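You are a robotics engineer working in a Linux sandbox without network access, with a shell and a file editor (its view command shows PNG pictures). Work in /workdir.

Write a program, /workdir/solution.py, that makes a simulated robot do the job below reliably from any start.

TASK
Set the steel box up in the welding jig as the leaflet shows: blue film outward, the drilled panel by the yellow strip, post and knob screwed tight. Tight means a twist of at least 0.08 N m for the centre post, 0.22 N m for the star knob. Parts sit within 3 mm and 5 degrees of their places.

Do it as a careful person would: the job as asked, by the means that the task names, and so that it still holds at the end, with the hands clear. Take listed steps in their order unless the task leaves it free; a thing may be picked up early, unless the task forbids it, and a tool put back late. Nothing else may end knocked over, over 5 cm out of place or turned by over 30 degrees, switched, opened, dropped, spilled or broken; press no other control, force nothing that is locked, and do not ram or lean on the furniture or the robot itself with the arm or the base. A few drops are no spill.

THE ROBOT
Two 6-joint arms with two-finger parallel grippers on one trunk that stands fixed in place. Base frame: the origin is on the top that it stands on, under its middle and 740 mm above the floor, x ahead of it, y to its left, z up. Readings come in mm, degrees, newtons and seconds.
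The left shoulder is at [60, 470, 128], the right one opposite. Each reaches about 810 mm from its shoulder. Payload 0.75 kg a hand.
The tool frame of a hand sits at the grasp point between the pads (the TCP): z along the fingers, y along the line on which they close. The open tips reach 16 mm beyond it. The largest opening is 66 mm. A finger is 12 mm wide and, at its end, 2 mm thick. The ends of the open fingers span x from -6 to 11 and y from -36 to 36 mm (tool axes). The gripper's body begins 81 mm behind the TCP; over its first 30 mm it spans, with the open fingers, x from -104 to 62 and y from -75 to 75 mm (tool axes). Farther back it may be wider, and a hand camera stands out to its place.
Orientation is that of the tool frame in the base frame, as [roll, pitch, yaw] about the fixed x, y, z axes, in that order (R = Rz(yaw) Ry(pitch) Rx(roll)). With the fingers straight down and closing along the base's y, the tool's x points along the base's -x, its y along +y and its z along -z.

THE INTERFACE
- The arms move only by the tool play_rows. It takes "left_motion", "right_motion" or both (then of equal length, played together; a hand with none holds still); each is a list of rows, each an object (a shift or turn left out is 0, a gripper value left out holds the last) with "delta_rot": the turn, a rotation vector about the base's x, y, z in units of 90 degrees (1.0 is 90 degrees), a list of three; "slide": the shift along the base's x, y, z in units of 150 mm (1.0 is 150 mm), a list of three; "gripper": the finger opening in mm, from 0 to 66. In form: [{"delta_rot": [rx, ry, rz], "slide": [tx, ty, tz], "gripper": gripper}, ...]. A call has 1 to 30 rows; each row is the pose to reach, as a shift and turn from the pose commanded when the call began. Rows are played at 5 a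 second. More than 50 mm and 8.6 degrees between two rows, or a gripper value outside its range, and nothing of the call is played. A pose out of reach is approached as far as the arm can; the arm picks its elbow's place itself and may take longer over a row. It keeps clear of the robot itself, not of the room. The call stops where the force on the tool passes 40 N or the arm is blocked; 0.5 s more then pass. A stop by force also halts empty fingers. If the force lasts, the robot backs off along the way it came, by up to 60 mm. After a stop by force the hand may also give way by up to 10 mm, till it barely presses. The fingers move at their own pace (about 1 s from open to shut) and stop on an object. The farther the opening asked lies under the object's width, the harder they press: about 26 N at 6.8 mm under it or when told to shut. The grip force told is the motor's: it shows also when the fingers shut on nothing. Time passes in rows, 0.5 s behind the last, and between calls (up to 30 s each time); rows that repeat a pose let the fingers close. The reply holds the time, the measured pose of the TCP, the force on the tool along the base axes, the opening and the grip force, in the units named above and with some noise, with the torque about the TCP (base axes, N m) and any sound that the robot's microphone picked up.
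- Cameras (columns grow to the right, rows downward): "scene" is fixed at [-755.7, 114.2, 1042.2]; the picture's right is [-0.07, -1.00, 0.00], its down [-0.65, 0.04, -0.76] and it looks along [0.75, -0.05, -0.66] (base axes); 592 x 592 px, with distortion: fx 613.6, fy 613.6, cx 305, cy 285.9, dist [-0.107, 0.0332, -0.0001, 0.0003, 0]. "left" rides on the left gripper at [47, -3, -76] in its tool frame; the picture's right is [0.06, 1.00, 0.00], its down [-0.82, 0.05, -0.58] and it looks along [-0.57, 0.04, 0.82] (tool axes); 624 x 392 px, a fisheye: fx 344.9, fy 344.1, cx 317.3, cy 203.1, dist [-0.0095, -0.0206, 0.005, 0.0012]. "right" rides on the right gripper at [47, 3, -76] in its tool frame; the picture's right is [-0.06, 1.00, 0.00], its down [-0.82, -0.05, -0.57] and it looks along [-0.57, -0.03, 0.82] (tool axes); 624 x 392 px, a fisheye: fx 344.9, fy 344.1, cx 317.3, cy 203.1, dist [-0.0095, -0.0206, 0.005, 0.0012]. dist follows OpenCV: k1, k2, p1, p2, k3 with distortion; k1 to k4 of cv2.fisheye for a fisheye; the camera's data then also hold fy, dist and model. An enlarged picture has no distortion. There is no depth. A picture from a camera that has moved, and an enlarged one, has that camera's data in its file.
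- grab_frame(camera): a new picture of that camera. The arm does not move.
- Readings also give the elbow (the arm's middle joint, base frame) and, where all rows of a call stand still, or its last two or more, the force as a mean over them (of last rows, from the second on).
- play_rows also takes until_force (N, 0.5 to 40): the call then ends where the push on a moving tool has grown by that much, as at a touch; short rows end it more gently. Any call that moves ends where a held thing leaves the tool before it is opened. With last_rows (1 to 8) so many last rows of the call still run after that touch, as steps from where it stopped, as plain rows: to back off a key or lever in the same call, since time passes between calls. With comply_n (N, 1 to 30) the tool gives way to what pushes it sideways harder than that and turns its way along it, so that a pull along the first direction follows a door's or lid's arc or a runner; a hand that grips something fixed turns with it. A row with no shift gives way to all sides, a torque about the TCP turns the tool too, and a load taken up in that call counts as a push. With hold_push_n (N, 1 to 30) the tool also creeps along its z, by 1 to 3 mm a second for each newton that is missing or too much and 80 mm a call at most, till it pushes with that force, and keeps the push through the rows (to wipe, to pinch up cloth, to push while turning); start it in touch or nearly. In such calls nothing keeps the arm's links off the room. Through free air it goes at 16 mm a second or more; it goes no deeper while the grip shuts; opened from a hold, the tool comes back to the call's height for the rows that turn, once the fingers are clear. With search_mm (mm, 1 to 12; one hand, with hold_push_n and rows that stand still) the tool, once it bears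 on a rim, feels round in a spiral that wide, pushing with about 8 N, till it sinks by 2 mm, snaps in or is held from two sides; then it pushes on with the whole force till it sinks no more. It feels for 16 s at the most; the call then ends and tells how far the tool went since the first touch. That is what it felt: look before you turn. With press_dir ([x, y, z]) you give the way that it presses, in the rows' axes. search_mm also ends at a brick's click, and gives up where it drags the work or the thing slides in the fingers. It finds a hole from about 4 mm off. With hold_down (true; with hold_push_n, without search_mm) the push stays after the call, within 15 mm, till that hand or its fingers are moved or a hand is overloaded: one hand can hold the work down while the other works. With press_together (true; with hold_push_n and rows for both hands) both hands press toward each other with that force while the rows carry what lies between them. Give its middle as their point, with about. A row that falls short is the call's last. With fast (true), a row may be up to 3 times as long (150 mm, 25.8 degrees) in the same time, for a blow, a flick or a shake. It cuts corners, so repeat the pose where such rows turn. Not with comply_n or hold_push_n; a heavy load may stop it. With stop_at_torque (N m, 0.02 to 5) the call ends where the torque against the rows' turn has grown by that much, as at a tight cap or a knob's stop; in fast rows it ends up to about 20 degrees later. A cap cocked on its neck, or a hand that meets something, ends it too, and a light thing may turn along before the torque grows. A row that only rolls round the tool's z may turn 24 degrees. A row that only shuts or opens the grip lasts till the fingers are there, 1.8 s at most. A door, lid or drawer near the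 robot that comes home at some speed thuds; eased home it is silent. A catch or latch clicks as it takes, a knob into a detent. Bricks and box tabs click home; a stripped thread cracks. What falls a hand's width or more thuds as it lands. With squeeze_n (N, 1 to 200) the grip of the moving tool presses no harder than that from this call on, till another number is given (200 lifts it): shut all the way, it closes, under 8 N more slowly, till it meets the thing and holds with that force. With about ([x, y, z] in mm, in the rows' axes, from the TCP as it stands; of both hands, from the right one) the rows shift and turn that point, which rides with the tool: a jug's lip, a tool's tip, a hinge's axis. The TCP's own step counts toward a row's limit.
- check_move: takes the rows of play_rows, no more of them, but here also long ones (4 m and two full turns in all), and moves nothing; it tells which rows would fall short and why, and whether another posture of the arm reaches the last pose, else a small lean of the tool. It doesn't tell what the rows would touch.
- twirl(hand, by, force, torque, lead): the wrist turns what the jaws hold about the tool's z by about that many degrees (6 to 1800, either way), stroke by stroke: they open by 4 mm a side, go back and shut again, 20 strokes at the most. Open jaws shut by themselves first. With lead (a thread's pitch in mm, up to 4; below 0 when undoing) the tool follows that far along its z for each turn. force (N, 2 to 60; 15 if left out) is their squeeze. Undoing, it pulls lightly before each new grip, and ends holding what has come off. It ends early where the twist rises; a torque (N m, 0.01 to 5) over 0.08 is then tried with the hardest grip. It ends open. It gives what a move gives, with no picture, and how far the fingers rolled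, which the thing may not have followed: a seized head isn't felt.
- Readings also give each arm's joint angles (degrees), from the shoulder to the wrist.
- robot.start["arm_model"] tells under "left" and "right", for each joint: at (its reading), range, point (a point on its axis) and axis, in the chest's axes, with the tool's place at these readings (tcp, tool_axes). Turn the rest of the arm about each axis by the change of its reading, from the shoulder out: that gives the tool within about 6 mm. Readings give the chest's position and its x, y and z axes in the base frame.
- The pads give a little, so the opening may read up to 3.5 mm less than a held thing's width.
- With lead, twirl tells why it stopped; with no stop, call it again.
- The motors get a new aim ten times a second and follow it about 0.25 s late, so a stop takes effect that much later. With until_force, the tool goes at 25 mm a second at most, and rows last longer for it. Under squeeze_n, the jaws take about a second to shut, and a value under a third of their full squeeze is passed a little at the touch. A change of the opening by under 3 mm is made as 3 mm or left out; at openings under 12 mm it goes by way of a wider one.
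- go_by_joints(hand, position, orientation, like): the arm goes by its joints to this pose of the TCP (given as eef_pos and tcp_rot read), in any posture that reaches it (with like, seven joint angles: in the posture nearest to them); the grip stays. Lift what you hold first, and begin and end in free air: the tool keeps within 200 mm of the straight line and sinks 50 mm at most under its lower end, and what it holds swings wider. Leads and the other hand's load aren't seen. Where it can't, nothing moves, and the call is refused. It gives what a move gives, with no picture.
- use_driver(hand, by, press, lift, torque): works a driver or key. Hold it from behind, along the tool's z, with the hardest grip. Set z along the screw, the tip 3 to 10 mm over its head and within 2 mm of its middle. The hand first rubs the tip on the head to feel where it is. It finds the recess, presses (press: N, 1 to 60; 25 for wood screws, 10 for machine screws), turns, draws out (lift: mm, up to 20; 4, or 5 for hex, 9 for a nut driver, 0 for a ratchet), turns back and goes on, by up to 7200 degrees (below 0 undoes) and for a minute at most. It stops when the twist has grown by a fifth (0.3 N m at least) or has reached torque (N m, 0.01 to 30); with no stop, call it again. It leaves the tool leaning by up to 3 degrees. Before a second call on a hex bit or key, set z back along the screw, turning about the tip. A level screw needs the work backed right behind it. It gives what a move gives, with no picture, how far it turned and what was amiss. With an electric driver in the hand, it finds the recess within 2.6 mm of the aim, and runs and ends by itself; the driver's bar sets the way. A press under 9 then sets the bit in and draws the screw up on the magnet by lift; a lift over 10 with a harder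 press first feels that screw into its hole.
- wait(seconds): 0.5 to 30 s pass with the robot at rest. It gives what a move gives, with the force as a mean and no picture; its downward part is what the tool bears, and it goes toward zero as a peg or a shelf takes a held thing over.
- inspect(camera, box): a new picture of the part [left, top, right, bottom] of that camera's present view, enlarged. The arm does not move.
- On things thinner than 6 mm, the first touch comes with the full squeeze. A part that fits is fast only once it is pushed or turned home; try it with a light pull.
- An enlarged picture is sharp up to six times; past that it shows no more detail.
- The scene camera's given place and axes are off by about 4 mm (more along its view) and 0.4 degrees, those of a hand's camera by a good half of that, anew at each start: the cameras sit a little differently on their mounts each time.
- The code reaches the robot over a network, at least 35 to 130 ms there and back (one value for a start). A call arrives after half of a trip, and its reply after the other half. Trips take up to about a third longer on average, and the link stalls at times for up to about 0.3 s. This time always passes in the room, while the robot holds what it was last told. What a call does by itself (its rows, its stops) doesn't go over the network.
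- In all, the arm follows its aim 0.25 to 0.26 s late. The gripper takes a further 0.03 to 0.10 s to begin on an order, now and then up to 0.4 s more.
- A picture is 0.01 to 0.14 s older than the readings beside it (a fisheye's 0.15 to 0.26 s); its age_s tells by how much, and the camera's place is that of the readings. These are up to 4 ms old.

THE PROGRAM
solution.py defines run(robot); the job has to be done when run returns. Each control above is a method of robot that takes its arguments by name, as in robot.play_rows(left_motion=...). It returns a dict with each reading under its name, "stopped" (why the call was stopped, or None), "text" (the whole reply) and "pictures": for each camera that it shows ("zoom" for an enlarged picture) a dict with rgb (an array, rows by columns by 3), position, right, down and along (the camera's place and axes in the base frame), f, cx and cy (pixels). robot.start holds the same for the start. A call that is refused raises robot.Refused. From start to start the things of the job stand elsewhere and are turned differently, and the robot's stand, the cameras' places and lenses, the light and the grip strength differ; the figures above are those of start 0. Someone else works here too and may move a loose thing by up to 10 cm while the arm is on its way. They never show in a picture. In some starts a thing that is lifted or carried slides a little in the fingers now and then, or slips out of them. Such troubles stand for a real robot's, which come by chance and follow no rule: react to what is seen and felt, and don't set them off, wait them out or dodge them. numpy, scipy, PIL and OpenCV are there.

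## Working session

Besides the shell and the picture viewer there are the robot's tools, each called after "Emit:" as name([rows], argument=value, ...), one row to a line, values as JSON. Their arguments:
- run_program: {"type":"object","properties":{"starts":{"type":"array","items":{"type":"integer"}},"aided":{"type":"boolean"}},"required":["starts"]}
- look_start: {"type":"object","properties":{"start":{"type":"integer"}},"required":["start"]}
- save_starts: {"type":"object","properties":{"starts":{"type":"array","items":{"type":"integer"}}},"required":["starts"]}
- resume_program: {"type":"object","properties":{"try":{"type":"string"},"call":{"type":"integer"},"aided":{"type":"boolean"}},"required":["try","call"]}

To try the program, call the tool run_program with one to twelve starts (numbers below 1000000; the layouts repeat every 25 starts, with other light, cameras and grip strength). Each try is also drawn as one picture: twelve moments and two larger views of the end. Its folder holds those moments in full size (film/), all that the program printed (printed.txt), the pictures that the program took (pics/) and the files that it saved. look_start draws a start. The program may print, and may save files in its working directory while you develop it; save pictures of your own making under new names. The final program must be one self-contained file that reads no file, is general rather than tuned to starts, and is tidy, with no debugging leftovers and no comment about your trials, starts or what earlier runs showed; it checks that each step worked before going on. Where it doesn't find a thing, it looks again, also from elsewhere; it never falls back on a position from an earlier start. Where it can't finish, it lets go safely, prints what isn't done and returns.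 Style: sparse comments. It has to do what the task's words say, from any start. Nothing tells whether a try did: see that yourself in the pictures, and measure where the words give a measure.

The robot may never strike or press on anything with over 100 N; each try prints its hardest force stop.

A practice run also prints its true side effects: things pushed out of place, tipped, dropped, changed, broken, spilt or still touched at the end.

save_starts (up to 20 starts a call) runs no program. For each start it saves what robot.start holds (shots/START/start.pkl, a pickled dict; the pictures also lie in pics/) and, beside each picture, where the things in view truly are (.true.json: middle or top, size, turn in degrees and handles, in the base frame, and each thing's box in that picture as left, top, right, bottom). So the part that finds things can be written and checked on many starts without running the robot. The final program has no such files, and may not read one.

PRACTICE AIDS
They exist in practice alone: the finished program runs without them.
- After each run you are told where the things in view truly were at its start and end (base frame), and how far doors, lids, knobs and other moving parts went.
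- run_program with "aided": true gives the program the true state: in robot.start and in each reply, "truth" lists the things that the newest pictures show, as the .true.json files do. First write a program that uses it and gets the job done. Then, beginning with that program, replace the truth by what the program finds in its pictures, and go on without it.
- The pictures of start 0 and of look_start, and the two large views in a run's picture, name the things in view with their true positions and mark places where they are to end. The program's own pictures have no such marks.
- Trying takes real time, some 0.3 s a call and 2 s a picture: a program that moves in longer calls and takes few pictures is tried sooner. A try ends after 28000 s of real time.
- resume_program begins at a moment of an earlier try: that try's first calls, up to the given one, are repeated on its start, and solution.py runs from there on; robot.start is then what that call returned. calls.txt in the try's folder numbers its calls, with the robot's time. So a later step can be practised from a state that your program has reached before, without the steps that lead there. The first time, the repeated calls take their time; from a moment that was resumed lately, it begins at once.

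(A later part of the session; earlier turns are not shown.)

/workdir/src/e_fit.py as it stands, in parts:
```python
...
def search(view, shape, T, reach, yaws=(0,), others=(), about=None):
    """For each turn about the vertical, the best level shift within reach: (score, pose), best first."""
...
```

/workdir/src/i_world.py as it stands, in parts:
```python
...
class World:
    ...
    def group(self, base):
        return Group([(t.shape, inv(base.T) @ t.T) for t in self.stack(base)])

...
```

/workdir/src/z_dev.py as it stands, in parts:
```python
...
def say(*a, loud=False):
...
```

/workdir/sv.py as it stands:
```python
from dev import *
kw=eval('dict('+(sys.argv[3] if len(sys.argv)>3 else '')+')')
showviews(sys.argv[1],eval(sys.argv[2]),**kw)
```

Emit:
run_program(starts=[178,179,180,181,182,183,184,185,186,187], aided=true)

```text
start 178: the program ran to its end; ended at 1197 s after 805 calls; force stops 0; side effects: none; picture: runs/067_start178/film.png
truly, at the start (base frame, mm): slotted block middle [98.0, 278.0, 14.0], turned -42.0 degrees; drilled side panel middle [451.0, 522.0, 45.0], turned -13.0 degrees; slotted block middle [109.0, -14.0, 14.0], turned 42.0 degrees; short side panel middle [441.0, 477.0, 45.0], turned -13.0 degrees; slotted block middle [330.0, 13.0, 14.0], turned 176.0 degrees; long side panel middle [462.0, 566.0, 45.0], turned -13.0 degrees; slotted block middle [45.0, 168.0, 14.0], turned -44.0 degrees; short side panel middle [431.0, 432.0, 45.0], turned -13.0 degrees; purge ring middle [619.0, 539.0, 7.0], turned 156.0 degrees; top cover middle [38.0, -165.0, 15.0], turned 126.0 degrees; thrust washer middle [453.0, 154.0, 5.0], turned 62.0 degrees; centre post middle [647.0, 306.0, 70.0], turned -137.0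 degrees; star knob middle [489.0, 210.0, 16.0], turned 136.0 degrees; panel rack middle [446.0, 499.0, 14.0], turned -103.0 degrees
truly, at the end (base frame, mm): slotted block middle [342.0, 277.0, 30.0], turned 135.0 degrees; drilled side panel middle [244.0, 252.0, 56.0], turned -135.0 degrees; slotted block middle [218.0, 154.0, 30.0], turned -45.0 degrees; short side panel middle [333.0, 269.0, 56.0], turned 135.0 degrees; slotted block middle [235.0, 260.0, 30.0], turned -135.0 degrees; slotted block middle [324.0, 172.0, 30.0], turned 46.0 degrees; short side panel middle [226.0, 162.0, 56.0], turned -45.0 degrees; purge ring middle [279.0, 216.0, 23.0], turned 80.0 degrees; top cover middle [279.0, 216.0, 98.0], turned 45.0 degrees; thrust washer middle [280.0, 215.0, 118.0], turned -89.0 degrees; centre post middle [279.0, 216.0, 75.0], turned 102.0 degrees; star knob middle [279.0, 216.0, 135.0], turned 165.0 degrees; leaflet middle [551.0, 4.0, 133.0], turned -135.0 degrees; peg board middle [592.0, 255.0, 12.0], turned -137.0 degrees; panel rack middle [446.0, 499.0, 14.0], turned -103.0 degrees
262 v24 TIGHT centre post 0.18
1193 v106 TIGHT star knob 0.36
1193 v106 DONE
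real 996 s, sim 1197 s, cpu 118 s, peak 331 MB

start 179: the program ran to its end; ended at 1413 s after 939 calls; force stops 0; side effects: none; picture: runs/067_start179/film.png
truly, at the start (base frame, mm): slotted block middle [415.0, 94.0, 14.0], turned -9.0 degrees; drilled side panel middle [436.0, 515.0, 45.0], turned -15.0 degrees; slotted block middle [132.0, 108.0, 14.0], turned -178.0 degrees; short side panel middle [425.0, 470.0, 45.0], turned -15.0 degrees; slotted block middle [91.0, 268.0, 14.0], turned -124.0 degrees; long side panel middle [448.0, 559.0, 45.0], turned -15.0 degrees; slotted block middle [287.0, 26.0, 14.0], turned 46.0 degrees; short side panel middle [413.0, 426.0, 45.0], turned -15.0 degrees; purge ring middle [477.0, 160.0, 7.0], turned -47.0 degrees; top cover middle [239.0, -116.0, 15.0], turned 153.0 degrees; thrust washer middle [707.0, 299.0, 5.0], turned -58.0 degrees; centre post middle [624.0, 491.0, 70.0], turned -108.0 degrees; star knob middle [544.0, 264.0, 12.0], turned 147.0 degrees; leaflet middle [567.0, 30.0, 133.0], turned -136.0 degrees; panel rack middle [430.0, 492.0, 14.0], turned -105.0 degrees; peg board middle [601.0, 420.0, 12.0], turned -108.0 degrees
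truly, at the end (base frame, mm): slotted block middle [359.0, 206.0, 30.0], turned 45.0 degrees; drilled side panel middle [279.0, 288.0, 56.0], turned -135.0 degrees; slotted block middle [376.0, 313.0, 30.0], turned 135.0 degrees; short side panel middle [261.0, 198.0, 56.0], turned -45.0 degrees; slotted block middle [270.0, 295.0, 30.0], turned -134.0 degrees; slotted block middle [253.0, 189.0, 30.0], turned -45.0 degrees; short side panel middle [368.0, 305.0, 56.0], turned -45.0 degrees; top cover middle [315.0, 251.0, 98.0], turned -135.0 degrees; thrust washer middle [314.0, 252.0, 118.0], turned -74.0 degrees; centre post middle [315.0, 251.0, 75.0], turned 119.0 degrees; star knob middle [315.0, 251.0, 135.0], turned -168.0 degrees; panel rack middle [430.0, 492.0, 14.0], turned -105.0 degrees; leaflet middle [567.0, 30.0, 133.0], turned -136.0 degrees; peg board middle [600.0, 420.0, 12.0], turned -108.0 degrees
268 v24 TIGHT centre post 0.19
364 v31 TROUBLE the arm was stopped on its way
511 v50 TROUBLE the slotted block does not come free
671 v77 TROUBLE the arm was stopped on its way
736 v83 TROUBLE a pose is out of reach
818 v97 TROUBLE the short panel does not go home
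1051 v130 TROUBLE the star knob does not go home
1410 v140 TIGHT star knob 0.37
1410 v140 DONE
real 1137 s, sim 1413 s, cpu 173 s, peak 330 MB

start 180: the program ran to its end; ended at 1335 s after 858 calls; force stops 0; side effects: none; picture: runs/067_start180/film.png
truly, at the start (base frame, mm): slotted block middle [203.0, 406.0, 14.0], turned -89.0 degrees; drilled side panel middle [428.0, 522.0, 45.0], turned -60.0 degrees; slotted block middle [-19.0, 141.0, 14.0], turned -122.0 degrees; short side panel middle [388.0, 499.0, 45.0], turned -60.0 degrees; slotted block middle [116.0, 93.0, 14.0], turned -173.0 degrees; long side panel middle [467.0, 545.0, 45.0], turned -60.0 degrees; slotted block middle [301.0, 34.0, 14.0], turned 32.0 degrees; short side panel middle [348.0, 476.0, 45.0], turned -60.0 degrees; purge ring middle [506.0, 348.0, 19.0], turned -161.0 degrees; top cover middle [220.0, -129.0, 15.0], turned 164.0 degrees; thrust washer middle [675.0, 471.0, 5.0], turned -16.0 degrees; centre post middle [617.0, 426.0, 70.0], turned -146.0 degrees; star knob middle [672.0, 286.0, 12.0], turned 169.0 degrees; panel rack middle [408.0, 510.0, 14.0], turned -150.0 degrees; peg board middle [555.0, 384.0, 12.0], turned -146.0 degrees
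truly, at the end (base frame, mm): slotted block middle [270.0, 295.0, 30.0], turned -135.0 degrees; drilled side panel middle [279.0, 288.0, 56.0], turned -135.0 degrees; slotted block middle [359.0, 206.0, 30.0], turned 45.0 degrees; slotted block middle [377.0, 313.0, 30.0], turned 136.0 degrees; slotted block middle [252.0, 189.0, 30.0], turned -45.0 degrees; short side panel middle [369.0, 305.0, 56.0], turned 136.0 degrees; top cover middle [314.0, 251.0, 98.0], turned 45.0 degrees; thrust washer middle [314.0, 252.0, 118.0], turned -135.0 degrees; centre post middle [315.0, 251.0, 75.0], turned 56.0 degrees; star knob middle [315.0, 251.0, 135.0], turned 55.0 degrees; leaflet middle [541.0, 22.0, 133.0], turned -136.0 degrees; panel rack middle [408.0, 510.0, 14.0], turned -150.0 degrees; peg board middle [554.0, 384.0, 12.0], turned -146.0 degrees
274 v24 TIGHT centre post 0.19
1331 v109 TIGHT star knob 0.48
1331 v109 DONE
real 1154 s, sim 1334 s, cpu 188 s, peak 333 MB

start 181: the program ran to its end; ended at 1656 s after 1107 calls; force stops 0; side effects: none; picture: runs/067_start181/film.png
truly, at the start (base frame, mm): slotted block middle [0.0, 231.0, 14.0], turned -45.0 degrees; drilled side panel middle [422.0, 399.0, 45.0], turned -38.0 degrees; slotted block middle [318.0, 20.0, 14.0], turned 129.0 degrees; short side panel middle [394.0, 362.0, 45.0], turned -38.0 degrees; slotted block middle [66.0, 64.0, 14.0], turned -60.0 degrees; long side panel middle [451.0, 435.0, 45.0], turned -38.0 degrees; slotted block middle [134.0, -9.0, 14.0], turned -112.0 degrees; short side panel middle [366.0, 326.0, 45.0], turned -38.0 degrees; purge ring middle [733.0, 383.0, 7.0], turned -113.0 degrees; top cover middle [135.0, -196.0, 15.0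], turned 78.0 degrees; thrust washer middle [490.0, 551.0, 5.0], turned -117.0 degrees; centre post middle [625.0, 359.0, 70.0], turned -148.0 degrees; star knob middle [453.0, 203.0, 12.0], turned 14.0 degrees; panel rack middle [408.0, 380.0, 14.0], turned -128.0 degrees; peg board middle [561.0, 320.0, 12.0], turned -148.0 degrees
truly, at the end (base frame, mm): slotted block middle [182.0, 118.0, 30.0], turned -45.0 degrees; drilled side panel middle [208.0, 216.0, 56.0], turned -135.0 degrees; slotted block middle [288.0, 136.0, 30.0], turned 45.0 degrees; short side panel middle [298.0, 233.0, 56.0], turned 136.0 degrees; slotted block middle [306.0, 242.0, 30.0], turned 136.0 degrees; slotted block middle [200.0, 225.0, 30.0], turned -134.0 degrees; short side panel middle [190.0, 126.0, 56.0], turned -45.0 degrees; top cover middle [244.0, 178.0, 98.0], turned 45.0 degrees; thrust washer middle [244.0, 179.0, 118.0], turned -29.0 degrees; centre post middle [244.0, 180.0, 75.0], turned 136.0 degrees; star knob middle [244.0, 180.0, 135.0], turned 110.0 degrees; panel rack middle [408.0, 380.0, 14.0], turned -128.0 degrees; leaflet middle [521.0, -5.0, 133.0], turned -133.0 degrees; peg board middle [561.0, 320.0, 12.0], turned -148.0 degrees
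103 v20 TROUBLE the centre post does not show in the fingers
171 v26 TROUBLE the centre post does not go home
208 v33 TROUBLE not in place centre post
248 v37 TROUBLE the centre post cannot be taken where it lies
636 v61 TIGHT centre post 0.16
700 v67 TROUBLE the arm was stopped
854 v86 TROUBLE the arm was stopped
1287 v149 TROUBLE the star knob does not go home
1652 v158 TIGHT star knob 0.39
1652 v158 DONE
real 1342 s, sim 1656 s, cpu 273 s, peak 333 MB

start 182: the program ran to its end; ended at 1289 s after 886 calls; force stops 0; side effects: none; picture: runs/067_start182/film.png
truly, at the start (base frame, mm): slotted block middle [124.0, 119.0, 14.0], turned -98.0 degrees; drilled side panel middle [429.0, 510.0, 45.0], turned -35.0 degrees; slotted block middle [201.0, 82.0, 14.0], turned 44.0 degrees; short side panel middle [402.0, 472.0, 45.0], turned -35.0 degrees; slotted block middle [257.0, 29.0, 14.0], turned 71.0 degrees; long side panel middle [455.0, 548.0, 45.0], turned -35.0 degrees; slotted block middle [0.0, 188.0, 14.0], turned 63.0 degrees; short side panel middle [376.0, 434.0, 45.0], turned -35.0 degrees; purge ring middle [462.0, 380.0, 7.0], turned 41.0 degrees; top cover middle [215.0, -154.0, 15.0], turned 80.0 degrees; thrust washer middle [686.0, 494.0, 5.0], turned 6.0 degrees; centre post middle [629.0, 428.0, 70.0], turned -145.0 degrees; star knob middle [663.0, 279.0, 12.0], turned -124.0 degrees; panel rack middle [415.0, 491.0, 14.0], turned -125.0 degrees; peg board middle [567.0, 386.0, 12.0], turned -145.0 degrees
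truly, at the end (base frame, mm): slotted block middle [377.0, 313.0, 30.0], turned 135.0 degrees; drilled side panel middle [279.0, 287.0, 56.0], turned -135.0 degrees; slotted block middle [253.0, 189.0, 30.0], turned -45.0 degrees; short side panel middle [261.0, 197.0, 56.0], turned -45.0 degrees; slotted block middle [271.0, 295.0, 30.0], turned -135.0 degrees; slotted block middle [359.0, 207.0, 30.0], turned 45.0 degrees; short side panel middle [369.0, 305.0, 56.0], turned 135.0 degrees; purge ring middle [315.0, 251.0, 23.0], turned 130.0 degrees; top cover middle [316.0, 250.0, 98.0], turned 45.0 degrees; thrust washer middle [315.0, 251.0, 118.0], turned -57.0 degrees; centre post middle [315.0, 251.0, 75.0], turned 94.0 degrees; star knob middle [315.0, 251.0, 135.0], turned 128.0 degrees; leaflet middle [495.0, 36.0, 133.0], turned -131.0 degrees; panel rack middle [415.0, 491.0, 14.0], turned -125.0 degrees; peg board middle [567.0, 386.0, 12.0], turned -145.0 degrees
279 v26 TIGHT centre post 0.23
774 v95 TROUBLE the cover does not go in
858 v106 TROUBLE there is no way to the place of the washer
1285 v120 TIGHT star knob 0.35
1285 v120 DONE
real 1064 s, sim 1289 s, cpu 145 s, peak 332 MB

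start 183: the program ran to its end; ended at 1152 s after 777 calls; force stops 0; side effects: none; picture: runs/067_start183/film.png
truly, at the start (base frame, mm): slotted block middle [200.0, 377.0, 14.0], turned -157.0 degrees; drilled side panel middle [419.0, 539.0, 45.0], turned -46.0 degrees; slotted block middle [81.0, 80.0, 14.0], turned -74.0 degrees; short side panel middle [385.0, 507.0, 45.0], turned -46.0 degrees; slotted block middle [196.0, 28.0, 14.0], turned 174.0 degrees; long side panel middle [452.0, 571.0, 45.0], turned -46.0 degrees; slotted block middle [87.0, 219.0, 14.0], turned 34.0 degrees; short side panel middle [352.0, 475.0, 45.0], turned -46.0 degrees; purge ring middle [454.0, 156.0, 7.0], turned 145.0 degrees; top cover middle [123.0, -99.0, 15.0], turned -41.0 degrees; thrust washer middle [611.0, 647.0, 5.0], turned 130.0 degrees; centre post middle [624.0, 472.0, 70.0], turned -158.0 degrees; star knob middle [474.0, 370.0, 16.0], turned 124.0 degrees; panel rack middle [402.0, 523.0, 14.0], turned -136.0 degrees; peg board middle [555.0, 444.0, 12.0], turned -158.0 degrees
truly, at the end (base frame, mm): slotted block middle [253.0, 189.0, 30.0], turned -45.0 degrees; drilled side panel middle [279.0, 287.0, 56.0], turned -135.0 degrees; slotted block middle [377.0, 313.0, 30.0], turned 135.0 degrees; short side panel middle [369.0, 305.0, 56.0], turned 135.0 degrees; slotted block middle [271.0, 296.0, 30.0], turned -134.0 degrees; slotted block middle [359.0, 206.0, 30.0], turned 45.0 degrees; short side panel middle [261.0, 197.0, 56.0], turned -45.0 degrees; purge ring middle [315.0, 251.0, 23.0], turned 100.0 degrees; top cover middle [316.0, 251.0, 98.0], turned 45.0 degrees; thrust washer middle [316.0, 251.0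, 118.0], turned 128.0 degrees; centre post middle [315.0, 251.0, 75.0], turned 67.0 degrees; star knob middle [315.0, 251.0, 135.0], turned 56.0 degrees; leaflet middle [592.0, 66.0, 133.0], turned -134.0 degrees; panel rack middle [401.0, 523.0, 14.0], turned -136.0 degrees; peg board middle [555.0, 444.0, 12.0], turned -158.0 degrees
247 v24 TIGHT centre post 0.26
1148 v109 TIGHT star knob 0.37
1148 v109 DONE
real 972 s, sim 1152 s, cpu 122 s, peak 333 MB

start 184: the program ran to its end; ended at 1250 s after 847 calls; force stops 1, the hardest at 46 N; side effects: none; picture: runs/067_start184/film.png
truly, at the start (base frame, mm): slotted block middle [109.0, -6.0, 14.0], turned -64.0 degrees; drilled side panel middle [485.0, 537.0, 45.0], turned -54.0 degrees; slotted block middle [131.0, 147.0, 14.0], turned -120.0 degrees; short side panel middle [448.0, 510.0, 45.0], turned -54.0 degrees; slotted block middle [127.0, 302.0, 14.0], turned -102.0 degrees; long side panel middle [522.0, 564.0, 45.0], turned -54.0 degrees; slotted block middle [344.0, 15.0, 14.0], turned -156.0 degrees; short side panel middle [411.0, 483.0, 45.0], turned -54.0 degrees; purge ring middle [502.0, 204.0, 7.0], turned 30.0 degrees; top cover middle [169.0, -145.0, 15.0], turned -110.0 degrees; thrust washer middle [738.0, 320.0, 5.0], turned -77.0 degrees; centre post middle [717.0, 458.0, 70.0], turned -138.0 degrees; star knob middle [532.0, 289.0, 12.0], turned -135.0 degrees; panel rack middle [467.0, 524.0, 14.0], turned -144.0 degrees; peg board middle [661.0, 408.0, 12.0], turned -138.0 degrees
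truly, at the end (base frame, mm): slotted block middle [377.0, 313.0, 30.0], turned 135.0 degrees; drilled side panel middle [279.0, 288.0, 56.0], turned -135.0 degrees; slotted block middle [270.0, 295.0, 30.0], turned -135.0 degrees; short side panel middle [369.0, 305.0, 56.0], turned 135.0 degrees; slotted block middle [359.0, 207.0, 30.0], turned 45.0 degrees; long side panel middle [351.0, 214.0, 56.0], turned 45.0 degrees; slotted block middle [253.0, 189.0, 30.0], turned -45.0 degrees; short side panel middle [261.0, 198.0, 56.0], turned -45.0 degrees; top cover middle [315.0, 251.0, 98.0], turned -135.0 degrees; thrust washer middle [315.0, 252.0, 118.0], turned -153.0 degrees; centre post middle [315.0, 251.0, 75.0], turned 65.0 degrees; star knob middle [315.0, 251.0, 135.0], turned 72.0 degrees; leaflet middle [572.0, 41.0, 133.0], turned -135.0 degrees; panel rack middle [466.0, 524.0, 14.0], turned -143.0 degrees
253 v24 TIGHT centre post 0.23
475 v46 TROUBLE the arm was stopped
756 v93 TROUBLE the short panel does not go home
947 v117 TROUBLE the star knob does not go home
1246 v123 TIGHT star knob 0.34
1246 v123 DONE
real 982 s, sim 1250 s, cpu 121 s, peak 331 MB

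start 185: the program ran to its end; ended at 1200 s after 803 calls; force stops 0; side effects: none; picture: runs/067_start185/film.png
truly, at the start (base frame, mm): slotted block middle [90.0, 65.0, 14.0], turned 49.0 degrees; drilled side panel middle [439.0, 519.0, 45.0], turned -48.0 degrees; slotted block middle [201.0, 1.0, 14.0], turned 142.0 degrees; short side panel middle [404.0, 488.0, 45.0], turned -48.0 degrees; slotted block middle [272.0, 41.0, 14.0], turned -33.0 degrees; long side panel middle [473.0, 549.0, 45.0], turned -48.0 degrees; slotted block middle [69.0, 210.0, 14.0], turned 13.0 degrees; short side panel middle [370.0, 458.0, 45.0], turned -48.0 degrees; purge ring middle [706.0, 315.0, 7.0], turned 18.0 degrees; top cover middle [144.0, -175.0, 15.0], turned 5.0 degrees; thrust washer middle [521.0, 610.0, 5.0], turned 76.0 degrees; centre post middle [626.0, 411.0, 70.0], turned -151.0 degrees; star knob middle [472.0, 338.0, 24.0], turned -165.0 degrees; panel rack middle [421.0, 504.0, 14.0], turned -138.0 degrees; peg board middle [560.0, 374.0, 12.0], turned -151.0 degrees
truly, at the end (base frame, mm): slotted block middle [359.0, 207.0, 30.0], turned 45.0 degrees; drilled side panel middle [279.0, 288.0, 56.0], turned -135.0 degrees; slotted block middle [377.0, 313.0, 30.0], turned 136.0 degrees; short side panel middle [369.0, 305.0, 56.0], turned 136.0 degrees; slotted block middle [271.0, 296.0, 30.0], turned -135.0 degrees; slotted block middle [253.0, 189.0, 30.0], turned -45.0 degrees; top cover middle [315.0, 253.0, 98.0], turned 44.0 degrees; thrust washer middle [315.0, 252.0, 118.0], turned 135.0 degrees; star knob middle [315.0, 251.0, 135.0], turned 0.0 degrees; leaflet middle [503.0, 24.0, 133.0], turned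 -131.0 degrees; panel rack middle [421.0, 503.0, 14.0], turned -138.0 degrees; peg board middle [560.0, 375.0, 12.0], turned -151.0 degrees
269 v24 TIGHT centre post 0.22
526 v60 TROUBLE the arm was stopped on its way
714 v88 TROUBLE the short panel does not go home
1197 v114 TIGHT star knob 0.39
1197 v114 DONE
real 1031 s, sim 1200 s, cpu 132 s, peak 333 MB

start 186: the program ran to its end; ended at 1244 s after 825 calls; force stops 0; side effects: none; picture: runs/067_start186/film.png
truly, at the start (base frame, mm): slotted block middle [404.0, 124.0, 14.0], turned 86.0 degrees; drilled side panel middle [526.0, 539.0, 45.0], turned -38.0 degrees; slotted block middle [80.0, 206.0, 14.0], turned -29.0 degrees; short side panel middle [498.0, 503.0, 45.0], turned -38.0 degrees; slotted block middle [159.0, 70.0, 14.0], turned -97.0 degrees; long side panel middle [555.0, 575.0, 45.0], turned -38.0 degrees; slotted block middle [289.0, -1.0, 14.0], turned -117.0 degrees; short side panel middle [469.0, 467.0, 45.0], turned -38.0 degrees; purge ring middle [755.0, 519.0, 7.0], turned 163.0 degrees; top cover middle [201.0, -185.0, 15.0], turned 136.0 degrees; thrust washer middle [761.0, 294.0, 5.0], turned 109.0 degrees; centre post middle [678.0, 468.0, 70.0], turned -133.0 degrees; star knob middle [482.0, 302.0, 12.0], turned 90.0 degrees; panel rack middle [512.0, 521.0, 14.0], turned -128.0 degrees; leaflet middle [540.0, 9.0, 133.0], turned -137.0 degrees
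truly, at the end (base frame, mm): slotted block middle [359.0, 207.0, 30.0], turned 45.0 degrees; drilled side panel middle [279.0, 288.0, 56.0], turned -135.0 degrees; slotted block middle [377.0, 313.0, 30.0], turned 136.0 degrees; short side panel middle [369.0, 305.0, 56.0], turned 135.0 degrees; slotted block middle [270.0, 296.0, 30.0], turned -135.0 degrees; long side panel middle [350.0, 215.0, 56.0], turned 45.0 degrees; slotted block middle [253.0, 189.0, 30.0], turned -45.0 degrees; short side panel middle [261.0, 198.0, 56.0], turned -45.0 degrees; purge ring middle [315.0, 250.0, 23.0], turned 58.0 degrees; top cover middle [313.0, 251.0, 98.0], turned -135.0 degrees; thrust washer middle [315.0, 252.0, 118.0], turned 41.0 degrees; centre post middle [315.0, 251.0, 75.0], turned -103.0 degrees; star knob middle [315.0, 251.0, 135.0], turned 53.0 degrees; leaflet middle [540.0, 9.0, 133.0], turned -137.0 degrees; panel rack middle [511.0, 521.0, 14.0], turned -128.0 degrees; peg board middle [627.0, 413.0, 12.0], turned -133.0 degrees
246 v24 TIGHT centre post 0.23
432 v46 TROUBLE the slotted block was missed
754 v96 TROUBLE the cover does not go home
1240 v118 TIGHT star knob 0.36
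1240 v118 DONE
real 973 s, sim 1244 s, cpu 101 s, peak 332 MB

start 187: the program ran to its end; ended at 1164 s after 766 calls; force stops 0; side effects: none; picture: runs/067_start187/film.png
truly, at the start (base frame, mm): slotted block middle [137.0, 131.0, 14.0], turned -161.0 degrees; drilled side panel middle [438.0, 542.0, 45.0], turned -41.0 degrees; slotted block middle [284.0, 20.0, 14.0], turned -66.0 degrees; short side panel middle [407.0, 507.0, 45.0], turned -41.0 degrees; slotted block middle [88.0, 291.0, 14.0], turned -76.0 degrees; long side panel middle [468.0, 577.0, 45.0], turned -41.0 degrees; slotted block middle [361.0, 73.0, 14.0], turned -148.0 degrees; short side panel middle [377.0, 473.0, 45.0], turned -41.0 degrees; purge ring middle [467.0, 316.0, 7.0], turned 141.0 degrees; top cover middle [225.0, -180.0, 15.0], turned 113.0 degrees; thrust washer middle [421.0, 398.0, 5.0], turned -126.0 degrees; centre post middle [684.0, 458.0, 70.0], turned -163.0 degrees; star knob middle [515.0, 428.0, 24.0], turned 0.0 degrees; panel rack middle [423.0, 525.0, 14.0], turned -131.0 degrees
truly, at the end (base frame, mm): slotted block middle [271.0, 295.0, 30.0], turned -134.0 degrees; drilled side panel middle [279.0, 288.0, 56.0], turned -134.0 degrees; slotted block middle [253.0, 189.0, 30.0], turned -45.0 degrees; short side panel middle [261.0, 198.0, 56.0], turned -45.0 degrees; long side panel middle [351.0, 215.0, 56.0], turned 45.0 degrees; slotted block middle [359.0, 207.0, 30.0], turned 45.0 degrees; top cover middle [315.0, 252.0, 98.0], turned 45.0 degrees; thrust washer middle [314.0, 251.0, 118.0], turned 86.0 degrees; centre post middle [315.0, 251.0, 75.0], turned -103.0 degrees; star knob middle [315.0, 251.0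, 135.0], turned 113.0 degrees; leaflet middle [506.0, -6.0, 133.0], turned -129.0 degrees; panel rack middle [422.0, 524.0, 14.0], turned -131.0 degrees; peg board middle [612.0, 436.0, 12.0], turned -163.0 degrees
275 v25 TIGHT centre post 0.23
1161 v109 TIGHT star knob 0.52
1161 v109 DONE
real 979 s, sim 1164 s, cpu 117 s, peak 332 MB
```

```bash
cd /workdir; cat > seg.py <<'E'
import sys,re
run,t0,t1=sys.argv[1],float(sys.argv[2]),float(sys.argv[3]); skip=sys.argv[4] if len(sys.argv)>4 else 'creep|go \d|learn'
t=0
for l in open(f'runs/{run}/say.txt'):
    m=re.match(r'(\d+) v',l)
    if m: t=int(m.group(1))
    if t0<=t<=t1 and not re.search(skip,l): print(l.rstrip()[:160])
E
python3 seg.py 067_start179 655 800
```

```text
658 v77 rack 0.81 591 [0.1 -0.2 -0.6 0.1 -0.0 0.0]
658 v77 review short panel(415,431,44.3 t0 y166) 0.90 66 [-0.0 0.0 -0.0 -0.1 -0.0 0.2]
658 v77 review peg board(605,435,4.6 t0 y73) 1.00 87 [-0.5 -0.1 -0.0 0.0 -0.0 0.2]
665 v77 at grip [0.2 -0.2 -0.4 -0.0 -0.4 -0.0]
666 v77 gripped 1.20 [-0.2 0.2 -0.5 0.1 -0.3 -0.1]
668 v77 lifted [-0.7 -0.1 -0.3 -0.1 0.0 -0.1] 1.20
671 v77 REPLY stopped in row 11 (left hand): the held thing left the tool; the commanded pose is now the measured one stopped in row 11 (left hand): the held th
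671 v77 TROUBLE the arm was stopped on its way
673 v77 recover 12.00 False
   TRUTH short side panel [433.0 327.0 18.0] y26 t90
689 v80 rack 0.86 864 [-0.2 0.1 0.1 -0.1 -0.1 0.1]
689 v80 fallen short panel 0.98 571 [435.2 332.7 18.8] [-0.3 -0.2 -0.9]
712 v81 rack 0.83 158 [1.0 -0.2 -0.8 -0.0 -0.0 0.1]
712 v81 review short panel(435,333,18.8 t90 y-153) 1.00 130 [-1.3 1.4 0.2 0.3 -0.2 0.5]
712 v81 review peg board(605,434,4.6 t0 y73) 0.72 77 [-4.1 -0.8 -0.4 -0.0 -0.1 -0.1]
712 v81 review star knob(546,271,11.8 t0 y29) 0.93 177 [1.3 -0.0 0.0 0.1 0.1 -0.8]
712 v81 plan short panel(436,333,17.2 t90 y-153) cost 10.4 width 2 opening 18 lean 48  [3.0 21.1 127.3 -93.1 39.2 -157.5]
724 v82 rack 0.59 47 [-2.4 -0.2 0.2 -0.0 0.0 -0.4]
724 v82 review short panel(436,333,17.2 t90 y-153) 0.81 97 [1.2 -0.3 0.4 0.5 0.0 0.4]
724 v82 review leaflet(572,37,132.3 t0 y-135) 0.98 46 [0.3 -0.9 0.2 0.0 0.2 -0.8]
724 v82 review star knob(547,272,11.9 t0 y28) 0.92 185 [-0.0 -1.2 -0.0 -0.1 -0.1 0.4]
724 v82 plan short panel(435,332,18.1 t90 y-153) cost 11.0 width 2 opening 18 lean 47  [0.3 19.0 129.4 -99.2 34.1 -157.1]
727 v83 rack 0.61 30 [0.5 1.0 -0.1 0.0 -0.1 1.0]
727 v83 review short panel(435,332,18.1 t90 y-153) 0.80 99 [0.3 0.1 0.3 0.0 -0.2 -0.0]
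727 v83 review leaflet(571,37,132.5 t0 y-136) 1.00 54 [0.0 -0.6 0.2 0.0 0.2 0.3]
727 v83 review star knob(548,271,11.8 t0 y28) 0.88 178 [-0.2 -0.4 0.0 -0.2 -0.1 0.6]
734 v83 at grip [0.5 0.4 0.7 0.8 -0.1 0.6]
736 v83 gripped 7.70 [-5.0 -0.4 -4.7 1.4 0.8 -0.1]
736 v83 TROUBLE a pose is out of reach
737 v83 recover 7.50 True
   HELD short side panel [439.0 326.0 23.0] y25 t91
737 v84 in hand short panel 0.11 9 [-0.0 -0.2 0.0 -0.5 0.0 1.2]
   HELD short side panel [438.0 514.0 139.0] y-13 t178
741 v85 rack 0.80 266 [0.9 -0.1 0.1 -0.1 -0.2 -0.7]
   HELD short side panel [438.0 515.0 65.0] y-15 t178
749 v86 rack 0.83 288 [-0.5 0.0 0.8 -0.1 0.2 0.0]
754 v86 at gate 18 0 0 [-0.2 -0.1 -0.8 0.4 0.2 -0.3]
   HELD short side panel [438.0 514.0 46.0] y-14 t178
757 v87 rack 0.76 257 [-0.1 0.2 -0.1 -0.1 0.1 -0.1]
757 v87 landed 0.40 [0.7 -0.0 0.6 -0.3 -0.1 0.3]
   TRUTH short side panel [437.0 514.0 45.0] y-14 t180
777 v90 rack 0.89 773 [0.1 -0.9 0.1 -0.0 0.1 0.1]
777 v90 fallen short panel 0.86 534 [437.2 519.4 45.1] [0.2 1.0 -0.0]
777 v90 plan short panel(437,520,44.7 t0 y-14) cost 1.0 width 2 opening 18 lean 0  [7.3 21.7 94.3 -2.1 64.1 22.4]
786 v91 rack 0.80 508 [0.6 0.2 0.0 0.0 0.1 0.1]
786 v91 review short panel(437,520,44.7 t0 y-14) 0.88 64 [0.1 0.0 -0.0 -0.0 -0.0 0.3]
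786 v91 review peg board(604,430,4.2 t0 y73) 0.84 81 [3.3 0.6 0.2 -0.0 0.1 0.0]
791 v91 at grip [0.3 0.1 0.3 -0.0 -0.5 -0.1]
793 v91 gripped 1.20 [0.5 -0.0 0.4 -0.0 -0.5 -0.1]
794 v91 lifted [0.2 0.2 -0.1 0.0 0.3 -0.2] 1.20
   HELD short side panel [371.0 307.0 148.0] y-45 t180
798 v92 anchor 0.92 1231 [0.4 0.1 -0.5 -0.1 -0.1 -0.0]
   HELD short side panel [371.0 307.0 148.0] y-45 t180
798 v93 afar 0.90 2053 [2.3 1.6 -4.1 0.2 0.0 -0.0]
798 v93 in hand short panel 0.90 243 [-0.3 -0.0 -0.4 0.2 0.2 -0.1]
   HELD short side panel [369.0 305.0 82.0] y-45 t179/workdir/seg.py:2: SyntaxWarning: invalid escape sequence '\d'
  run,t0,t1=sys.argv[1],float(sys.argv[2]),float(sys.argv[3]); skip=sys.argv[4] if len(sys.argv)>4 else 'creep|go \d|learn'
```

```bash
cd /workdir; sed -i "s/else 'creep/else r'creep/" seg.py; sed -n '/^def make_panel/,/^def /p' src/d_parts.py; ls runs/067_start179/film; python3 sv.py 067_start179 "[81,93,99,103,105,109]" "size=420,cols=3,plain=True"
```

```text
def make_panel(half, drilled=False):
    """The blue film faces +y."""
    s = Shape(2.5)
    s.box((-half, -1, 0), (half, 1, 70))
    s.loop(rectangle(27.5, half - 7.7, (35, 0)), 1, (Z, X, Y))
    for x in (-45, 45) * drilled:
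        for side in (-1, 1):
            s.circle((x, side, 35), 10, Y * side)
    return s


def make_rack():
00_0s.png
01_35s.png
02_98s.png
03_166s.png
04_242s.png
05_350s.png
06_484s.png
07_662s.png
08_873s.png
09_1084s.png
10_1272s.png
11_1413s.png
```

View /tmp/a.png

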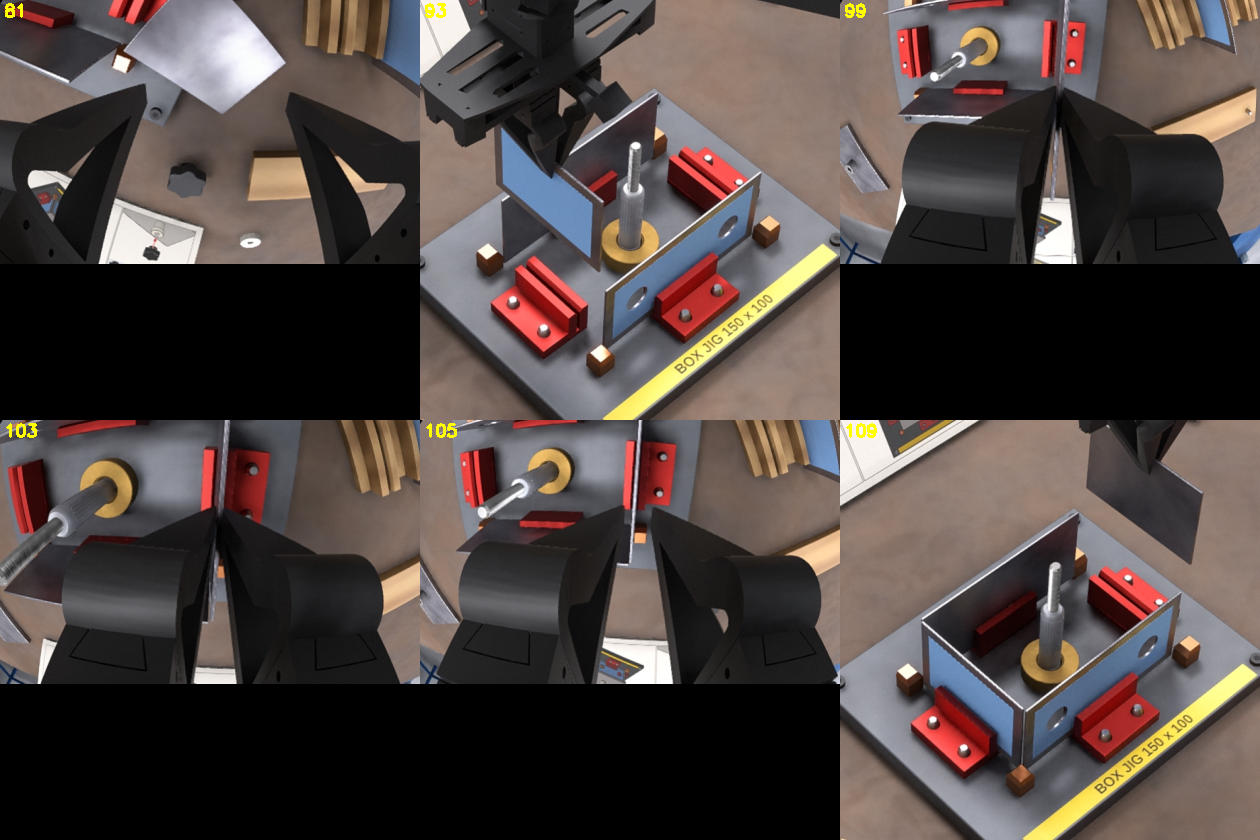

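```bash
cd /workdir; python3 seg.py 067_start181 85 420; echo; python3 seg.py 067_start184 455 480 'xxx'
```

```text
88 v19 review centre post(624,345,68.5 t0 y0) 0.87 336 [-1.4 -0.3 1.7 -0.1 -0.3 0.0]
88 v19 review purge ring(732,367,6.4 t0 y0) 0.77 90 [-0.8 -0.4 0.0 -0.0 -0.1 -0.0]
95 v19 at grip [-0.6 -0.5 0.0 0.0 0.2 -0.1]
97 v19 gripped 14.70 [-0.8 -0.5 -0.2 0.0 0.2 -0.1]
98 v19 lifted [-1.9 -0.4 -1.2 -0.2 0.3 -0.2] 14.70
   TRUTH centre post [253.0 177.0 75.0] y92 t9
   TRUTH star knob [428.0 177.0 12.0] y81 t0
103 v20 anchor 0.96 412 [0.4 -0.7 -0.1 0.1 -0.0 -0.1]
103 v20 in hand centre post 0.37 89 [0.3 1.2 0.3 0.2 -0.0 0.2]
103 v20 TROUBLE the centre post does not show in the fingers
106 v20 recover 6.60 True
107 v21 in hand centre post 0.46 106 [0.3 1.1 0.4 1.4 -0.1 0.1]
   TRUTH centre post [250.0 178.0 75.0] y92 t10
110 v22 anchor 0.96 408 [0.5 -0.8 0.0 0.1 -0.0 -0.1]
110 v22 in hand centre post 0.49 117 [0.8 0.4 0.4 0.1 2.9 0.0]
   TRUTH centre post [246.0 172.0 73.0] y93 t21
121 v23 anchor 0.95 437 [0.5 -1.1 0.1 0.1 -0.0 -0.1]
121 v23 in hand centre post 0.51 135 [3.8 -0.1 7.0 0.2 9.8 0.2]
129 v23 at gate 7 0 0 [-2.3 8.6 -9.2 1.9 0.5 -0.8]
   HELD centre post [248.0 179.0 74.0] y92 t19
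139 v24 anchor 0.95 469 [0.5 -1.4 0.1 -0.0 0.0 -0.1]
139 v24 in hand centre post 0.53 140 [4.8 -0.3 3.1 -0.2 3.6 0.2]
148 v24 at gate 7 0 0 [0.1 2.6 -2.5 -0.2 -0.9 0.4]
   HELD centre post [245.0 182.0 72.0] y93 t25
159 v25 anchor 0.96 466 [0.3 -1.5 -0.3 -0.0 0.0 -0.0]
159 v25 in hand centre post 0.48 125 [0.3 -0.3 0.3 1.3 -0.0 -0.8]
168 v25 at gate 7 0 0.90 [-1.4 -0.5 1.3 -0.3 0.5 0.4]
   HELD centre post [252.0 186.0 65.0] y98 t41
171 v26 anchor 0.96 465 [0.6 -1.5 0.2 -0.0 0.0 -0.2]
171 v26 in hand centre post 0.54 140 [-1.4 0.5 1.0 -0.3 0.0 0.2]
171 v26 landed -2.60 [2.4 1.3 -3.3 -1.0 0.4 0.0]
171 v26 TROUBLE the centre post does not go home
174 v26 recover 6.40 True
   HELD centre post [252.0 191.0 83.0] y98 t42
175 v27 in hand centre post 0.52 137 [-0.3 0.1 -0.1 0.2 -0.1 0.4]
   HELD centre post [253.0 193.0 92.0] y99 t42
178 v28 anchor 0.95 458 [0.4 -1.2 -0.0 -0.0 0.1 -0.1]
178 v28 in hand centre post 0.52 129 [-0.2 0.0 1.5 0.2 0.8 -0.1]
   HELD centre post [253.0 191.0 78.0] y99 t40
186 v29 anchor 0.94 472 [0.5 -1.5 -0.2 -0.1 0.1 0.0]
186 v29 in hand centre post 0.57 167 [-0.4 0.4 4.7 -1.7 1.0 1.1]
191 v29 at gate 7 0 0 [0.0 -0.1 1.4 0.2 0.6 -0.1]
   HELD centre post [253.0 193.0 72.0] y98 t39
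192 v30 anchor 0.95 481 [0.7 -1.6 0.1 -0.0 0.0 -0.2]
192 v30 in hand centre post 0.55 165 [0.1 -0.2 0.4 -2.2 -0.3 0.4]
192 v30 landed -0.50 [0.7 2.5 -1.0 1.6 -0.3 1.2]
   TRUTH centre post [219.0 183.0 24.0] y152 t90
198 v31 anchor 0.96 498 [0.6 -1.5 0.7 -0.0 0.0 -0.1]
198 v31 check centre post 1 0.14 51 [-0.3 -0.5 -0.1 -0.2 -0.0 -0.0] loose 0.16 57 [0.3 -2.1 -1.8 -1.4 -0.1 0.0]
203 v32 anchor 0.94 744 [0.1 0.0 -0.0 0.1 -0.0 -0.0]
203 v32 check centre post 1 0.00 0 [0.0 0.0 0.0 0.0 0.0 0.0] loose 0.06 23 [2.2 5.5 0.5 2.3 -0.9 -0.0]
208 v33 anchor 0.97 719 [0.1 -0.2 0.1 0.0 0.0 -0.0]
208 v33 check centre post 1 0.12 45 [0.3 -1.4 -0.0 -0.1 -0.0 0.0] loose 0.24 92 [1.9 5.3 1.1 3.1 -0.9 0.0]
208 v33 TROUBLE not in place centre post
220 v36 found centre post(41,33,43.7 t135 y-12)
220 v36 plan centre post(41,33,43.7 t135 y-12) cost 10.4 width 16 opening 25 lean 57  [-68.0 36.4 99.4 -62.1 65.5 5.0]
248 v37 review centre post(41,33,43.7 t135 y-12) 0.12 2 [-37.2 28.2 134.1 113.2 -99.6 70.2]
248 v37 review slotted block(58,61,12.8 t0 y120) 0.91 141 [2.0 0.4 -0.2 0.0 -0.0 -0.4]
248 v37 review slotted block(125,-14,13.2 t0 y67) 0.90 303 [1.6 1.5 0.8 0.2 -0.1 0.3]
248 v37 found centre post(-54,-329,8.7 t96 y116)
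248 v37 TROUBLE the centre post cannot be taken where it lies
248 v37 recover 25.50 False
332 v47 review centre post(253,211,23.5 t90 y61) 0.75 166 [-3.4 7.8 -12.7 0.7 0.3 0.0]
332 v47 plan centre post(241,203,26.6 t90 y-120) cost 8.6 width 16 opening 25 lean 33  [72.8 66.2 32.7 9.6 51.7 10.9]
345 v48 review centre post(241,203,26.6 t90 y-120) 0.74 184 [0.1 0.5 -3.0 0.4 -0.0 0.0]
356 v48 at grip [0.3 0.4 -0.3 -0.0 0.2 -0.4]
357 v48 gripped 14.70 [-0.4 -1.0 -1.3 -0.5 0.4 -0.4]
359 v48 lifted [0.2 -1.5 -3.3 -0.3 0.3 -0.5] 14.70
   HELD centre post [244.0 -83.0 28.0] y-180 t91
363 v49 in hand centre post 0.61 134 [-14.6 0.0 14.0 -0.3 5.8 -0.4]
   TRUTH centre post [245.0 -101.0 8.0] y-180 t90
401 v52 found centre post(235,-108,8.0 t90 y-7)
401 v52 plan centre post(235,-108,8.0 t90 y-7) cost 5.3 width 16 opening 32 lean 9  [-73.8 61.1 41.5 7.2 69.0 -164.2]

460 v45 at gate 16 0 0 [3.7 6.4 -8.8 0.6 0.9 0.5]
462 v45 creep 12.18 13.97 [3.9 6.5 -9.2 0.5 0.6 0.3]
   HELD slotted block [259.0 189.0 44.0] y-45 t19
472 v46 anchor 0.90 219 [-0.1 -1.2 0.0 -0.0 -0.0 0.1]
472 v46 in hand slotted block 0.72 75 [-0.6 1.3 3.5 0.3 44.7 -0.3]
475 v46 REPLY stopped in row 4 (left hand): the force on the tool passed its limit at 46 N (the readings are from after the stop); the commanded pose is now the
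475 v46 TROUBLE the arm was stopped
476 v46 recover 55.40 True
   HELD slotted block [248.0 176.0 63.0] y-46 t31
478 v47 in hand slotted block 0.73 76 [-0.0 0.7 0.0 0.2 0.1 0.0]
478 v47 go 2
   HELD slotted block [152.0 63.0 33.0] y-90 t63
```

```bash
cd /workdir; python3 seg.py 067_start179 1030 1075 'go \d'; echo;  python3 seg.py 067_start181 1265 1310 'go \d'; echo; python3 seg.py 067_start184 925 970 'go \d'
```

```text
1038 v128 anchor 0.85 378 [0.1 -0.3 -0.6 -0.0 -0.1 0.0]
1038 v128 in hand star knob 0.79 107 [-1.2 0.4 3.3 3.1 3.1 0.8]
   HELD star knob [315.0 252.0 150.0] y-165 t5
1042 v129 anchor 0.85 328 [0.7 -0.6 -0.5 -0.1 -0.0 0.1]
1042 v129 in hand star knob 0.78 105 [-0.1 0.3 0.0 1.1 0.0 0.0]
1049 v129 at gate 4 0 0 [-0.2 -0.0 -0.2 -0.8 -0.0 0.0]
1051 v129 creep 1.12 7.33 [0.1 -0.1 -1.1 -0.6 0.4 -0.1]
   HELD star knob [315.0 251.0 142.0] y-164 t0
1051 v130 anchor 0.84 279 [0.4 -0.2 -0.4 0.1 -0.0 0.0]
1051 v130 in hand star knob 0.85 117 [-0.5 0.3 0.4 1.8 2.6 -0.3]
1051 v130 landed 0.10 [-0.5 0.5 -0.3 2.6 2.6 0.6]
1051 v130 TROUBLE the star knob does not go home
1053 v130 recover 38.70 True
   HELD star knob [313.0 252.0 164.0] y-164 t0
1055 v131 in hand star knob 0.84 116 [0.1 0.1 0.0 0.6 0.1 0.2]
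   HELD star knob [175.0 34.0 33.0] y-180 t4
1060 v132 in hand star knob 0.85 116 [0.1 0.0 -0.2 -0.2 -0.7 -0.1]
1063 v132 creep 0.34 2.11 [0.5 -0.7 -0.0 -0.5 0.1 -0.1]
1065 v132 creep 2.18 6.29 [-0.1 1.0 -2.8 -0.3 0.2 -0.2]
1066 v132 creep 2.68 4.32 [-0.1 1.0 -2.8 -0.3 0.2 -0.2]
1067 v132 creep 2.67 3.70 [-0.0 1.0 -2.8 -0.3 0.1 -0.2]
1068 v132 creep 3.03 3.87 [-0.1 1.1 -2.8 -0.3 0.1 -0.2]
1069 v132 creep 3.25 6.11 [-0.1 1.1 -2.8 -0.3 0.1 -0.2]
1071 v132 creep 3.30 5.42 [-0.1 1.2 -2.8 -0.3 0.1 -0.2]
1072 v132 creep 3.51 5.92 [-0.2 1.2 -2.8 -0.3 0.2 -0.3]

1266 v146 lifted [-1.5 2.1 -1.0 0.3 0.1 -0.1] 38.50
   HELD star knob [245.0 180.0 169.0] y-119 t1
1272 v147 anchor 0.88 361 [0.9 -0.6 -0.7 -0.3 0.1 -0.2]
1272 v147 in hand star knob 0.75 112 [-0.0 0.1 0.0 0.6 -0.1 0.1]
   HELD star knob [245.0 179.0 150.0] y-120 t1
1280 v148 anchor 0.89 324 [1.1 -0.9 -0.6 -0.3 0.1 -0.1]
1280 v148 in hand star knob 0.75 112 [-0.0 0.1 -0.0 0.1 -0.2 0.0]
1283 v148 at gate 4 0 0 [0.1 0.5 -1.2 -0.9 -0.2 0.2]
1284 v148 creep 2.94 4.82 [-0.9 0.9 -2.5 -0.4 0.2 -0.3]
1286 v148 creep 1.69 1.20 [-0.1 -0.5 -1.9 -1.0 -0.1 -0.6]
1287 v148 creep 1.93 5.34 [-0.1 -0.4 -1.8 -1.1 -0.1 -0.6]
   HELD star knob [244.0 180.0 143.0] y-120 t4
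1287 v149 anchor 0.88 282 [0.9 -0.7 -0.6 -0.1 0.2 -0.2]
1287 v149 in hand star knob 0.86 130 [1.1 -0.1 0.0 -0.3 -5.4 0.1]
1287 v149 landed 0.80 [-0.4 -1.5 0.7 -6.2 0.5 0.5]
1287 v149 TROUBLE the star knob does not go home
1289 v149 recover 38.50 True
   HELD star knob [245.0 179.0 171.0] y-120 t4
1291 v150 in hand star knob 0.85 130 [-0.0 -0.1 -0.0 0.0 -0.0 -0.0]
   HELD star knob [536.0 535.0 36.0] y-8 t2
1297 v151 in hand star knob 0.93 126 [-0.6 -0.3 0.6 0.6 3.5 9.4]
1300 v151 creep 1.07 1.04 [-1.5 0.0 -1.1 -0.1 0.1 -0.1]
1301 v151 creep 2.47 4.65 [-0.5 -0.5 -2.3 -0.3 -0.4 -0.5]
1302 v151 creep 2.22 3.51 [-0.7 -0.6 -2.4 -0.3 -0.4 -0.5]
1303 v151 creep 2.62 4.32 [-0.9 -0.6 -2.3 -0.3 -0.3 -0.5]
1304 v151 creep 2.13 4.89 [-1.0 -0.6 -2.3 -0.2 -0.2 -0.6]
1306 v151 creep 2.47 4.65 [-1.1 -0.6 -2.3 -0.2 -0.2 -0.6]
1307 v151 creep 3.00 1.60 [-1.3 -0.6 -2.6 -0.2 -0.3 -0.6]
1308 v151 creep 3.60 1.34 [-1.6 -0.6 -2.5 -0.1 -0.4 -0.6]

928 v116 at gate 4 0 0 [-0.0 -0.2 0.4 0.1 -0.1 -0.0]
929 v116 creep 1.31 5.36 [0.7 -0.3 -2.0 -0.5 -0.9 -0.4]
931 v116 creep 1.88 5.88 [0.7 -0.3 -2.0 -0.5 -0.9 -0.4]
932 v116 creep 1.88 5.82 [0.7 -0.3 -2.0 -0.5 -0.9 -0.4]
933 v116 creep 1.88 5.34 [0.7 -0.3 -2.0 -0.5 -0.9 -0.4]
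934 v116 creep 1.88 5.51 [0.7 -0.3 -2.0 -0.5 -0.9 -0.4]
935 v116 creep 1.99 4.66 [0.8 -0.3 -2.1 -0.6 -1.0 -0.4]
937 v116 creep 1.91 4.51 [0.8 -0.3 -2.1 -0.6 -1.0 -0.4]
938 v116 creep 1.84 6.09 [0.8 -0.3 -2.0 -0.6 -1.0 -0.4]
939 v116 creep 1.84 5.18 [0.8 -0.3 -2.0 -0.7 -1.0 -0.4]
940 v116 creep 1.94 6.26 [0.8 -0.3 -2.0 -0.7 -1.0 -0.4]
941 v116 creep 1.94 5.46 [0.8 -0.3 -2.0 -0.7 -1.0 -0.4]
942 v116 creep 1.94 5.66 [0.8 -0.3 -2.0 -0.7 -1.0 -0.4]
944 v116 creep 1.94 5.32 [0.8 -0.3 -2.0 -0.7 -1.0 -0.4]
945 v116 creep 1.94 5.63 [0.8 -0.3 -2.0 -0.7 -1.0 -0.4]
946 v116 creep 1.88 6.42 [0.7 -0.3 -2.0 -0.7 -1.0 -0.4]
947 v116 creep 1.93 6.16 [0.8 -0.3 -2.0 -0.7 -1.0 -0.4]
   HELD star knob [316.0 251.0 144.0] y-164 t5
947 v117 anchor 0.87 253 [0.7 -0.3 -0.5 -0.3 0.1 -0.0]
947 v117 in hand star knob 0.81 125 [0.4 0.1 0.1 0.4 -2.2 -0.1]
947 v117 landed 1.00 [-0.5 -0.9 1.1 -3.7 0.8 0.6]
947 v117 TROUBLE the star knob does not go home
950 v117 recover 38.60 True
   HELD star knob [315.0 252.0 168.0] y-164 t6
952 v118 in hand star knob 0.81 125 [0.0 -0.0 -0.0 0.1 -0.0 -0.0]
   HELD star knob [315.0 251.0 168.0] y-165 t2
954 v119 anchor 0.92 402 [0.1 -0.2 -0.3 -0.5 -0.2 0.1]
954 v119 in hand star knob 0.83 129 [0.0 -0.1 0.1 -0.1 -0.0 0.0]
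   HELD star knob [316.0 251.0 149.0] y-165 t2
958 v120 anchor 0.91 361 [0.5 -0.3 -0.4 -0.4 0.1 0.0]
958 v120 in hand star knob 0.83 129 [-0.1 0.0 0.0 -0.0 -0.1 0.0]
960 v120 at gate 4 0 0 [0.1 0.1 0.7 -0.1 -0.5 -0.1]
961 v120 creep 0.21 5.09 [1.2 -1.1 -0.8 -0.1 -0.4 -0.1]
   HELD star knob [315.0 251.0 142.0] y-165 t0
961 v121 anchor 0.91 351 [0.6 -0.4 -0.4 -0.4 0.1 0.0]
961 v121 in hand star knob 0.78 122 [0.0 0.2 0.2 0.7 0.3 -0.2]
961 v121 landed -0.20 [-1.0 -1.1 -0.3 -0.1 0.7 0.3]
   TRUTH star knob [315.0 251.0 142.0] y-165 t0
967 v122 anchor 0.95 531 [0.4 -0.3 -0.4 -0.5 -0.0 0.0]
967 v122 check star knob 1 0.82 117 [-0.3 -0.8 -0.1 -0.0 -0.0 0.5] loose 0.89 135 [-0.5 -0.4 -0.8 2.5 0.8 0.4]
967 v122 MOUNTED star knob
```

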